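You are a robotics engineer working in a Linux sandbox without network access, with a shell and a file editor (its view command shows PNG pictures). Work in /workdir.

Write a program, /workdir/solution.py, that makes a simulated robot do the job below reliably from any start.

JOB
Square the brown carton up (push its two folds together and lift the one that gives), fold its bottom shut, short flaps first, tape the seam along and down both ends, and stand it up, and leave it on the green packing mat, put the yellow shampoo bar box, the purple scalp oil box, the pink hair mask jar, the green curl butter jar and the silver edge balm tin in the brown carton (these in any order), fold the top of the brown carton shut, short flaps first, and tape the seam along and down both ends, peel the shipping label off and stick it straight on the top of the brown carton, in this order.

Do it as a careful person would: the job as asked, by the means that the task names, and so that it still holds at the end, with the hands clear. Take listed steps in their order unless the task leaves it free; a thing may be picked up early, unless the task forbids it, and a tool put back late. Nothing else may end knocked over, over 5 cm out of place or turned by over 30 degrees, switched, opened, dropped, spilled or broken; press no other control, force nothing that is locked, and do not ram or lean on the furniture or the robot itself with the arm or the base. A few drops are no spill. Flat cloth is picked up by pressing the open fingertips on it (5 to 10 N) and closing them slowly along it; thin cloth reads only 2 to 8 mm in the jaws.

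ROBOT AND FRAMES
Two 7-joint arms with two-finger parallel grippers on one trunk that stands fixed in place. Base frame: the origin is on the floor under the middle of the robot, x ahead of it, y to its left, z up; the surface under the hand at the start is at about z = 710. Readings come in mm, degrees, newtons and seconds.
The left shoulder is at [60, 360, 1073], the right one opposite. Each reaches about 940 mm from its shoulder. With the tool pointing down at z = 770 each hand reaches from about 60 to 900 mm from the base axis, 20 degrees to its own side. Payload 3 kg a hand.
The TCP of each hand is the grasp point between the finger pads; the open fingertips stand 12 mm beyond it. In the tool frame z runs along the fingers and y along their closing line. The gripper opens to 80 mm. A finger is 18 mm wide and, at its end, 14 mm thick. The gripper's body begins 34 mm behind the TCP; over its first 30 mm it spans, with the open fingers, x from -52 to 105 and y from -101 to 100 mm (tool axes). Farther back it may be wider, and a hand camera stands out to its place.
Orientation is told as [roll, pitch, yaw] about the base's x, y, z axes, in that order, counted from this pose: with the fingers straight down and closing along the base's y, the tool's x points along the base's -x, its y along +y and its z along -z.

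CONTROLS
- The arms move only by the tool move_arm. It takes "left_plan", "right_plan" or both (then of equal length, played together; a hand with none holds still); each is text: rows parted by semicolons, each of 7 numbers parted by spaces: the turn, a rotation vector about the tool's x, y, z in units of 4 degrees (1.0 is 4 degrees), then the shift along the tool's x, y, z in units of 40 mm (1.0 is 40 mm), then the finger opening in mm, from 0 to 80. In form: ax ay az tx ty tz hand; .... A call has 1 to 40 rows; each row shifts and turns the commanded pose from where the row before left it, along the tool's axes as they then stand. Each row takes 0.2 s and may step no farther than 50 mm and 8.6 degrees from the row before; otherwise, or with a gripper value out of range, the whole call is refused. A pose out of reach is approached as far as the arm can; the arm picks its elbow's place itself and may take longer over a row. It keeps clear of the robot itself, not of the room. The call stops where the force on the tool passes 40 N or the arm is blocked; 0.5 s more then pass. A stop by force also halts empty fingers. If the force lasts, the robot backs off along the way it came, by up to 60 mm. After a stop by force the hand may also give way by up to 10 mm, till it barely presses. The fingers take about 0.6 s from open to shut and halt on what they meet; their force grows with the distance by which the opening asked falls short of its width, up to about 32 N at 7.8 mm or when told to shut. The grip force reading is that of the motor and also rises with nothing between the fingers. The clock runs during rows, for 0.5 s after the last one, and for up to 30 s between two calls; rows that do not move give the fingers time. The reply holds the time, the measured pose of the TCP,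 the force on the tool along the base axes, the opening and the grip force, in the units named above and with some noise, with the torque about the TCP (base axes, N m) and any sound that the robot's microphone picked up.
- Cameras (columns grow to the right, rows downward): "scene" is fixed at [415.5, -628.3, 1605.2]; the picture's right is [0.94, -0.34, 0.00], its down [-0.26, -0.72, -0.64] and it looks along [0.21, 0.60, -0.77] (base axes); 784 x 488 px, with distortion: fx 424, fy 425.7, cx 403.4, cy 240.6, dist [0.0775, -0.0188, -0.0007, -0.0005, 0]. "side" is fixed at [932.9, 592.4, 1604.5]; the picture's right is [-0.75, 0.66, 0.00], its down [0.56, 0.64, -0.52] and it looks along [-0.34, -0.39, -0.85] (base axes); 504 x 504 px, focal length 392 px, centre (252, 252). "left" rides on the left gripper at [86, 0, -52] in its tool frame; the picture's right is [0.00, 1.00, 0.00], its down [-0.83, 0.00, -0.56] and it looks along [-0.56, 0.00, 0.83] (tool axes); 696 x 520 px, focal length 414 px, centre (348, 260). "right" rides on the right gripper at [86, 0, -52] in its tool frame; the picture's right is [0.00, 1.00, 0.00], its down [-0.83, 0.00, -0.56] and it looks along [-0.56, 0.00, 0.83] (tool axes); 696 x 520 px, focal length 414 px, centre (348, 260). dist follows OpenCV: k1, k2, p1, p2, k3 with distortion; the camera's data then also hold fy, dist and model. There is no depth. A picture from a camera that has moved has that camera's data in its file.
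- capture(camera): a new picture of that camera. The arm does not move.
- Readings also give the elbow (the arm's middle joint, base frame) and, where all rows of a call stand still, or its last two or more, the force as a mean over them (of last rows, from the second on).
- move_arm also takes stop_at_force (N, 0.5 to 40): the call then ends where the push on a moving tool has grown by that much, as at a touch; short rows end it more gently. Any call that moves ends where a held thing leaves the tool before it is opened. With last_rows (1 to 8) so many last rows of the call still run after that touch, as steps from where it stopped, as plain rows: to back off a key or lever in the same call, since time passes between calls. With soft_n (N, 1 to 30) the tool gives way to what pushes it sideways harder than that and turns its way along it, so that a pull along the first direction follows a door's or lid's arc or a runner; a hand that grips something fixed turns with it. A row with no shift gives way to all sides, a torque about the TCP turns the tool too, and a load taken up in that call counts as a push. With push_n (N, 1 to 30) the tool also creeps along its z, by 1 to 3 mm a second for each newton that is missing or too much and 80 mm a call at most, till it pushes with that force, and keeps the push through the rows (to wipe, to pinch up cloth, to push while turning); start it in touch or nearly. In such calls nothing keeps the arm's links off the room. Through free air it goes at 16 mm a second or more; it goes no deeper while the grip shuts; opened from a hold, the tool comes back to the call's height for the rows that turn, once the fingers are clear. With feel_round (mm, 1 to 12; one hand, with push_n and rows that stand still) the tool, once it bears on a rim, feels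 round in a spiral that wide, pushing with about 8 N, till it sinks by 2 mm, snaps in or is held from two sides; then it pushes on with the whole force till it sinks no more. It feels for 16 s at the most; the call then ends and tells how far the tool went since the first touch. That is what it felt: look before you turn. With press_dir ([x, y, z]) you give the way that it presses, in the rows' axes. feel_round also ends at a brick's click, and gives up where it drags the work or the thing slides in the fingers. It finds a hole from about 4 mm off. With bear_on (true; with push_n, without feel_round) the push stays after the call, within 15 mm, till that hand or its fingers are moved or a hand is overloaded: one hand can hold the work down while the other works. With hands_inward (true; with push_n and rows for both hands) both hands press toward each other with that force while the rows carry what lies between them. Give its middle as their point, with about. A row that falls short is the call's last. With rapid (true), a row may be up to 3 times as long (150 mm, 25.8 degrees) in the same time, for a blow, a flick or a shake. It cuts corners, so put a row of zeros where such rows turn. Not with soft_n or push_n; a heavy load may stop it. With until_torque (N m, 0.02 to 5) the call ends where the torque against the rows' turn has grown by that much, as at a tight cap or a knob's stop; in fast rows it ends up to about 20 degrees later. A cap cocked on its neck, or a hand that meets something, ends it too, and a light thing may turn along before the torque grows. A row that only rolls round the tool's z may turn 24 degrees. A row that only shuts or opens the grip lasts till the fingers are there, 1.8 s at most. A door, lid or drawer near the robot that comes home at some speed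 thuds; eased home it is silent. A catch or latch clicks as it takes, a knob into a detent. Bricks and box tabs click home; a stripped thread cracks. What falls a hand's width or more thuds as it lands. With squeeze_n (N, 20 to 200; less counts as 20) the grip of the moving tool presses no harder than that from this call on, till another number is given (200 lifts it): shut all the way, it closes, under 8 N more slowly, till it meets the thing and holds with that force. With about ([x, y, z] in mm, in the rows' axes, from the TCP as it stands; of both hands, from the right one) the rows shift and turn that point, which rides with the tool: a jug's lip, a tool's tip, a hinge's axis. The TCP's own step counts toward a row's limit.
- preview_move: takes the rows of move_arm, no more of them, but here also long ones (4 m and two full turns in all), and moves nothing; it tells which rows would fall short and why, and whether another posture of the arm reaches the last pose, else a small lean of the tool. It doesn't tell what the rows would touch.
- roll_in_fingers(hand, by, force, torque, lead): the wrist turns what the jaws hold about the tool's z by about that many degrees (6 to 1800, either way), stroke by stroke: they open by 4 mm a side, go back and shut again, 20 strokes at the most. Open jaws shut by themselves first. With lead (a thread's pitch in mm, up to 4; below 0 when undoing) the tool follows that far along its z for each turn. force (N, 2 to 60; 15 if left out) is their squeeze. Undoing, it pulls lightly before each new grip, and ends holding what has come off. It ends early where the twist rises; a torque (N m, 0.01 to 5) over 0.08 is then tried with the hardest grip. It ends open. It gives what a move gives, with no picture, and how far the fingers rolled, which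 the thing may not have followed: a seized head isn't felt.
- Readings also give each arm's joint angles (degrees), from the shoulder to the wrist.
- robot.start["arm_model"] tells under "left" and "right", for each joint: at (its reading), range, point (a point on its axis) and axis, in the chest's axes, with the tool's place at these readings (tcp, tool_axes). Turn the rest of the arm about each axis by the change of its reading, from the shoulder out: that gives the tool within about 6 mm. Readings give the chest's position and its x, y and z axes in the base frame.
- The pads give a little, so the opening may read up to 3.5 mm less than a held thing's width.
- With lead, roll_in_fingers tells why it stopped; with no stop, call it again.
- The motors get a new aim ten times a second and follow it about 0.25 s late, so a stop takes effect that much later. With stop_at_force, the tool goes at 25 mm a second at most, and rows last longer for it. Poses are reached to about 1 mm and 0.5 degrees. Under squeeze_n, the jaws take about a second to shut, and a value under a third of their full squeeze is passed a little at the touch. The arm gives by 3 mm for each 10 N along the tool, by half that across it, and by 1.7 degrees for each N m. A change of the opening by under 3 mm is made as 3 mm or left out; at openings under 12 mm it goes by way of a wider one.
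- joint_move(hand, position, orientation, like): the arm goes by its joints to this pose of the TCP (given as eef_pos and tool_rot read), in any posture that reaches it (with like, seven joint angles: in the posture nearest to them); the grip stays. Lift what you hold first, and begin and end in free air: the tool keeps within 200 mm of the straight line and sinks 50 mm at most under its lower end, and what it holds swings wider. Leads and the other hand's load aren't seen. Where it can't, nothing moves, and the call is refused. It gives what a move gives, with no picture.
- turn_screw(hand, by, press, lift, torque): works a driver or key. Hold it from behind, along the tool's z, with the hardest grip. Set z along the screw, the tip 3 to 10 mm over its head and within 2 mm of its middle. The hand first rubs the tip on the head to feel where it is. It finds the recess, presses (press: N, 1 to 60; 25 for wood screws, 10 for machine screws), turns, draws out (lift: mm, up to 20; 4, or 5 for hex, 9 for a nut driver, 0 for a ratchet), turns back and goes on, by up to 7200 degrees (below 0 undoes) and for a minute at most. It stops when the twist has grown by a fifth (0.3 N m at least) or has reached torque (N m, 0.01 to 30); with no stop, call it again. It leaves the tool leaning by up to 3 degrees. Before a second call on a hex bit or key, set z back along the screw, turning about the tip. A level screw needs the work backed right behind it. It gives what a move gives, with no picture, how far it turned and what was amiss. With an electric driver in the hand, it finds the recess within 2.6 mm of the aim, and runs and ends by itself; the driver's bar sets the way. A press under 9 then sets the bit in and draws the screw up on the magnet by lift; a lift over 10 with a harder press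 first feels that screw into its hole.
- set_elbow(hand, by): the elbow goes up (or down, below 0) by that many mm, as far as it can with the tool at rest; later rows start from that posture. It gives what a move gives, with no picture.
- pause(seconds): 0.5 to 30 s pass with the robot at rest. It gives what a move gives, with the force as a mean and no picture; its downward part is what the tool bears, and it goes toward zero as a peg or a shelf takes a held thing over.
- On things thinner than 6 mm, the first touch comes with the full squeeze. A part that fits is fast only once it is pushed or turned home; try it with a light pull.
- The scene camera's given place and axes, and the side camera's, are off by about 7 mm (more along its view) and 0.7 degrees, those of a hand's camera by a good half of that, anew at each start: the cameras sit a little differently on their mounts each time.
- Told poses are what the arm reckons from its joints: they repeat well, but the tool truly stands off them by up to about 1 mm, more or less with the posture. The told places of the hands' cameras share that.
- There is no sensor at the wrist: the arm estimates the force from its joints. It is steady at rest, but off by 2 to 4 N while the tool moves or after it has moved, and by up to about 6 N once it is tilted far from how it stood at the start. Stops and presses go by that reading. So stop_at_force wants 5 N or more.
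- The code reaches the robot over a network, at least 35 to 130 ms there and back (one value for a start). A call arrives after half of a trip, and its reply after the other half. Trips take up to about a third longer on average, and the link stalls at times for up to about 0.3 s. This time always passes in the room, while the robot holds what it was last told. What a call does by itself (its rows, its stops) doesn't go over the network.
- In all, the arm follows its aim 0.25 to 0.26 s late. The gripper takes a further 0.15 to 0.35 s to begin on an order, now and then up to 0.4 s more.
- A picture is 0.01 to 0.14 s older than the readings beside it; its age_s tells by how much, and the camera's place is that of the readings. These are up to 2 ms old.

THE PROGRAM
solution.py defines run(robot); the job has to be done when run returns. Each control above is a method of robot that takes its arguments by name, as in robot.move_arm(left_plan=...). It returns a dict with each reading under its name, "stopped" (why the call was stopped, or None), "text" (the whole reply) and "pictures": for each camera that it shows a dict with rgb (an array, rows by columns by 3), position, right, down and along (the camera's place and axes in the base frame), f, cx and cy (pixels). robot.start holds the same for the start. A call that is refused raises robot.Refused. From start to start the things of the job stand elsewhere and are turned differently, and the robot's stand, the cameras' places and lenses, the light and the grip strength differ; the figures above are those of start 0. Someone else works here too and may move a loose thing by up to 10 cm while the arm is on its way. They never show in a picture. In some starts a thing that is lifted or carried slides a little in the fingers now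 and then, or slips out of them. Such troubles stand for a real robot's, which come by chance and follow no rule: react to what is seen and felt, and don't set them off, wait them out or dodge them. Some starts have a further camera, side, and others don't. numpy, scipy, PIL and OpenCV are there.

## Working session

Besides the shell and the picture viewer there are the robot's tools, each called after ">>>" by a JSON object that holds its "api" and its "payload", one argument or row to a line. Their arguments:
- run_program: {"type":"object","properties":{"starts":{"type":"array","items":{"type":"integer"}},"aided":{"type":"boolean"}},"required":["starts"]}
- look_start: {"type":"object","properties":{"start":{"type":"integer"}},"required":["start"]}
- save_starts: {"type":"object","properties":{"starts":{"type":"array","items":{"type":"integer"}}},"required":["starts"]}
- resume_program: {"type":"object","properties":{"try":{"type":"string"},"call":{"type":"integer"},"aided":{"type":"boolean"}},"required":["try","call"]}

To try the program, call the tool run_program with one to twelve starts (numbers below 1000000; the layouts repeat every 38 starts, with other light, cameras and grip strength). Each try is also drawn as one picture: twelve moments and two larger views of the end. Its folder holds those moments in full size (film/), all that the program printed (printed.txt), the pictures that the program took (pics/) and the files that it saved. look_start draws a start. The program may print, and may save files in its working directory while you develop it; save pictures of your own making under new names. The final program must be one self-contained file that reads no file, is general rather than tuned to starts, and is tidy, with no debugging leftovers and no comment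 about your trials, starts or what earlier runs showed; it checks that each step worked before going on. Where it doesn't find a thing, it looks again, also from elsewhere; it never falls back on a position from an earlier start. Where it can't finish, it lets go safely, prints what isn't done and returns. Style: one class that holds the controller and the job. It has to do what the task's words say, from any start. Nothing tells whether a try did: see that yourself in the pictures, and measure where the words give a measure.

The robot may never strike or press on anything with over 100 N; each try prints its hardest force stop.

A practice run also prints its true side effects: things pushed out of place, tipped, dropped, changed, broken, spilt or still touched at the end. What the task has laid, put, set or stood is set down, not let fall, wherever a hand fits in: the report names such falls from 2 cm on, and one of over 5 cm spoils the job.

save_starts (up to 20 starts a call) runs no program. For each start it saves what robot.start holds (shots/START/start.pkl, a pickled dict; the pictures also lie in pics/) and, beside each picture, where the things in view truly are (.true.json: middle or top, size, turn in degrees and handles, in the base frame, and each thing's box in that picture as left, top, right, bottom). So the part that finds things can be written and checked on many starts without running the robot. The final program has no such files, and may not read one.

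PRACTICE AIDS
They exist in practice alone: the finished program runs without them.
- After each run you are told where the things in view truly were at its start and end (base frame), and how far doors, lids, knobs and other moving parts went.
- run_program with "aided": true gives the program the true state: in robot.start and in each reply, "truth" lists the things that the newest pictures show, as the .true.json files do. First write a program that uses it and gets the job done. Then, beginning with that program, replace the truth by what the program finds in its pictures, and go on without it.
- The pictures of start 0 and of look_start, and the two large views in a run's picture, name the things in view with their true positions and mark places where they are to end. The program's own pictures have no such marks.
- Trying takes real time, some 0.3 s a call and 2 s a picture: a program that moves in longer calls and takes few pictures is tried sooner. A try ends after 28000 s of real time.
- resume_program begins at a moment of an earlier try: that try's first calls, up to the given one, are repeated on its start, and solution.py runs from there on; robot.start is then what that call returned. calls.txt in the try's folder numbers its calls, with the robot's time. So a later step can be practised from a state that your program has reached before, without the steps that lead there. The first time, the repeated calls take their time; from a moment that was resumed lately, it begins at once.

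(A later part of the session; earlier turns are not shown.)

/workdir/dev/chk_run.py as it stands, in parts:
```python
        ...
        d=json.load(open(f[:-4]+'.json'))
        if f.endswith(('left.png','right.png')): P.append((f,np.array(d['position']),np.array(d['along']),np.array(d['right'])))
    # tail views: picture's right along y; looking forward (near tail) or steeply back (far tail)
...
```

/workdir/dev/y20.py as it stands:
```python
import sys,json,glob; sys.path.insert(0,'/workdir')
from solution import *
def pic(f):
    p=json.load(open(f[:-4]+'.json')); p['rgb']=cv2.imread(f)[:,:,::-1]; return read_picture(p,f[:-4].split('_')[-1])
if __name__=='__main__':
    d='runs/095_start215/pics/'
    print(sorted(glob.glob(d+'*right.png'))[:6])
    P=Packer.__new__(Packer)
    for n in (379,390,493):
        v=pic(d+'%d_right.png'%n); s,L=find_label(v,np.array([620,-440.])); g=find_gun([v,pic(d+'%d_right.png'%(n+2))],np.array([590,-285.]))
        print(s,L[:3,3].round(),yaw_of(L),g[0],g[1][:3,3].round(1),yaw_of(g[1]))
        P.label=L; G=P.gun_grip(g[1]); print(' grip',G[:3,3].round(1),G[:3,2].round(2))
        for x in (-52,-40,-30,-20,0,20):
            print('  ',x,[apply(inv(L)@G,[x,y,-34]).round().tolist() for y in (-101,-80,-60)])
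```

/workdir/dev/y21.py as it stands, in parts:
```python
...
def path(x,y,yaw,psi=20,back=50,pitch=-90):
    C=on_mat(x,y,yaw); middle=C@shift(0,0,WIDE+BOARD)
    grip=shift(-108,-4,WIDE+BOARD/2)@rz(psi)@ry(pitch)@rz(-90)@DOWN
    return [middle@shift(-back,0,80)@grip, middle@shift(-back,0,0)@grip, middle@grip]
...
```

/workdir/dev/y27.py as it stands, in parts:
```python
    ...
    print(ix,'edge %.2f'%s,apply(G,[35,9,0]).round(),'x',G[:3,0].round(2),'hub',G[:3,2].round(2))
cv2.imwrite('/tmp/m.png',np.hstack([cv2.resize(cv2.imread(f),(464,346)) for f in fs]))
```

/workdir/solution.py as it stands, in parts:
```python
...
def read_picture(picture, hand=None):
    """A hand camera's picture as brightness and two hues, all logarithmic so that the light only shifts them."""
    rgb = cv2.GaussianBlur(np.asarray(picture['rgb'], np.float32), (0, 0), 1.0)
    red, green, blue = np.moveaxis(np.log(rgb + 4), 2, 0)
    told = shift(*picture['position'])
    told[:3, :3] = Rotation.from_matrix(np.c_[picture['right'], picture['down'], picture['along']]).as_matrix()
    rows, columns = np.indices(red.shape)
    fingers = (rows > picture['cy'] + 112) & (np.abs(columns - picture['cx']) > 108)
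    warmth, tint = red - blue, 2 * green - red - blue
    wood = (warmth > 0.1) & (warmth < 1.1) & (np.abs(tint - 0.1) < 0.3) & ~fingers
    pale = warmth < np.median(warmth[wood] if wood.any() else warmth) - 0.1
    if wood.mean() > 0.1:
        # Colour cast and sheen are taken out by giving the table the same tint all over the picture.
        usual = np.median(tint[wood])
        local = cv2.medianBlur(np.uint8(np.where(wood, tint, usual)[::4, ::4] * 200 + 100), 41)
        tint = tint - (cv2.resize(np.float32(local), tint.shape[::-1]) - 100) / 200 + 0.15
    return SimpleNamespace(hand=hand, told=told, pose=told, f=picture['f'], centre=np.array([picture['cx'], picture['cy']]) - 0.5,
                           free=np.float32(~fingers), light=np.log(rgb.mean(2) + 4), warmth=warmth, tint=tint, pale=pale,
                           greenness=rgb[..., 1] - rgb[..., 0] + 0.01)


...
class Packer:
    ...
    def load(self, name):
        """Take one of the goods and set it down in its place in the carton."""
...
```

View /tmp/c0.png

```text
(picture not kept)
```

View /tmp/c1.png

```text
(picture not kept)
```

```bash
cd /workdir; cmp solution.py runs/109_start340/solution.py && echo "same file"; mkdir -p v/src_final && cp src/*.py solution.py v/src_final/; python - <<'E'
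import glob, cv2, numpy as np, sys, json
sys.path.insert(0,'dev')
from y20 import *
rows=[]
for s in (340,253,255,256):
    sel=[]
    for f in sorted(glob.glob(f'runs/109_start{s}/pics/*.png')):
        n=int(f.split('/')[-1].split('_')[0])
        if not 250<n<440 or not f.endswith(('left.png','right.png')): continue
        p=json.load(open(f[:-4]+'.json')); c=np.array(p['position']); a=np.array(p['along'])
        hit=c+a*(760-c[2])/a[2]
        mid={340:(617,29),253:(610,-63),255:(634,77),256:(634,-20)}[s]
        if np.hypot(*(hit[:2]-mid))<110 and abs(c[1]-mid[1])<120: sel.append(f)
    ims=[]
    for f in sel[-5:]:
        im=cv2.resize(cv2.imread(f),(313,234)); cv2.putText(im,f'{s} '+f.split('/')[-1],(3,14),0,0.45,(255,255,0),1); ims.append(im)
    ims+=[np.zeros((234,313,3),np.uint8)]*(5-len(ims)); rows.append(np.hstack(ims))
cv2.imwrite('/tmp/m.png',np.vstack(rows))
E
```

```text
same file
```

View /tmp/m.png

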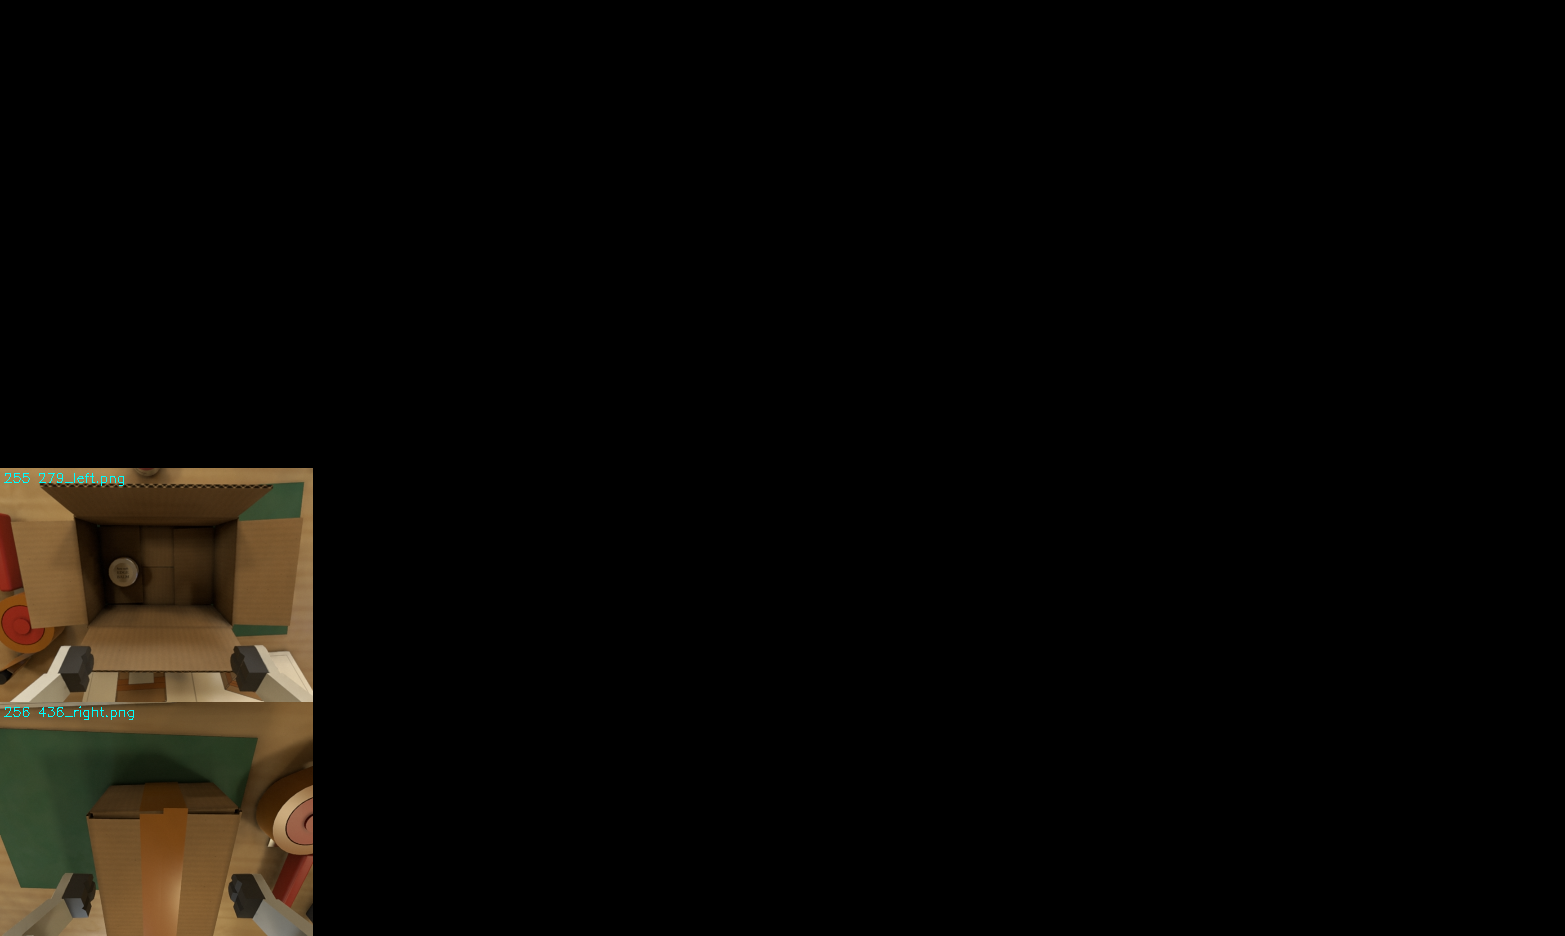

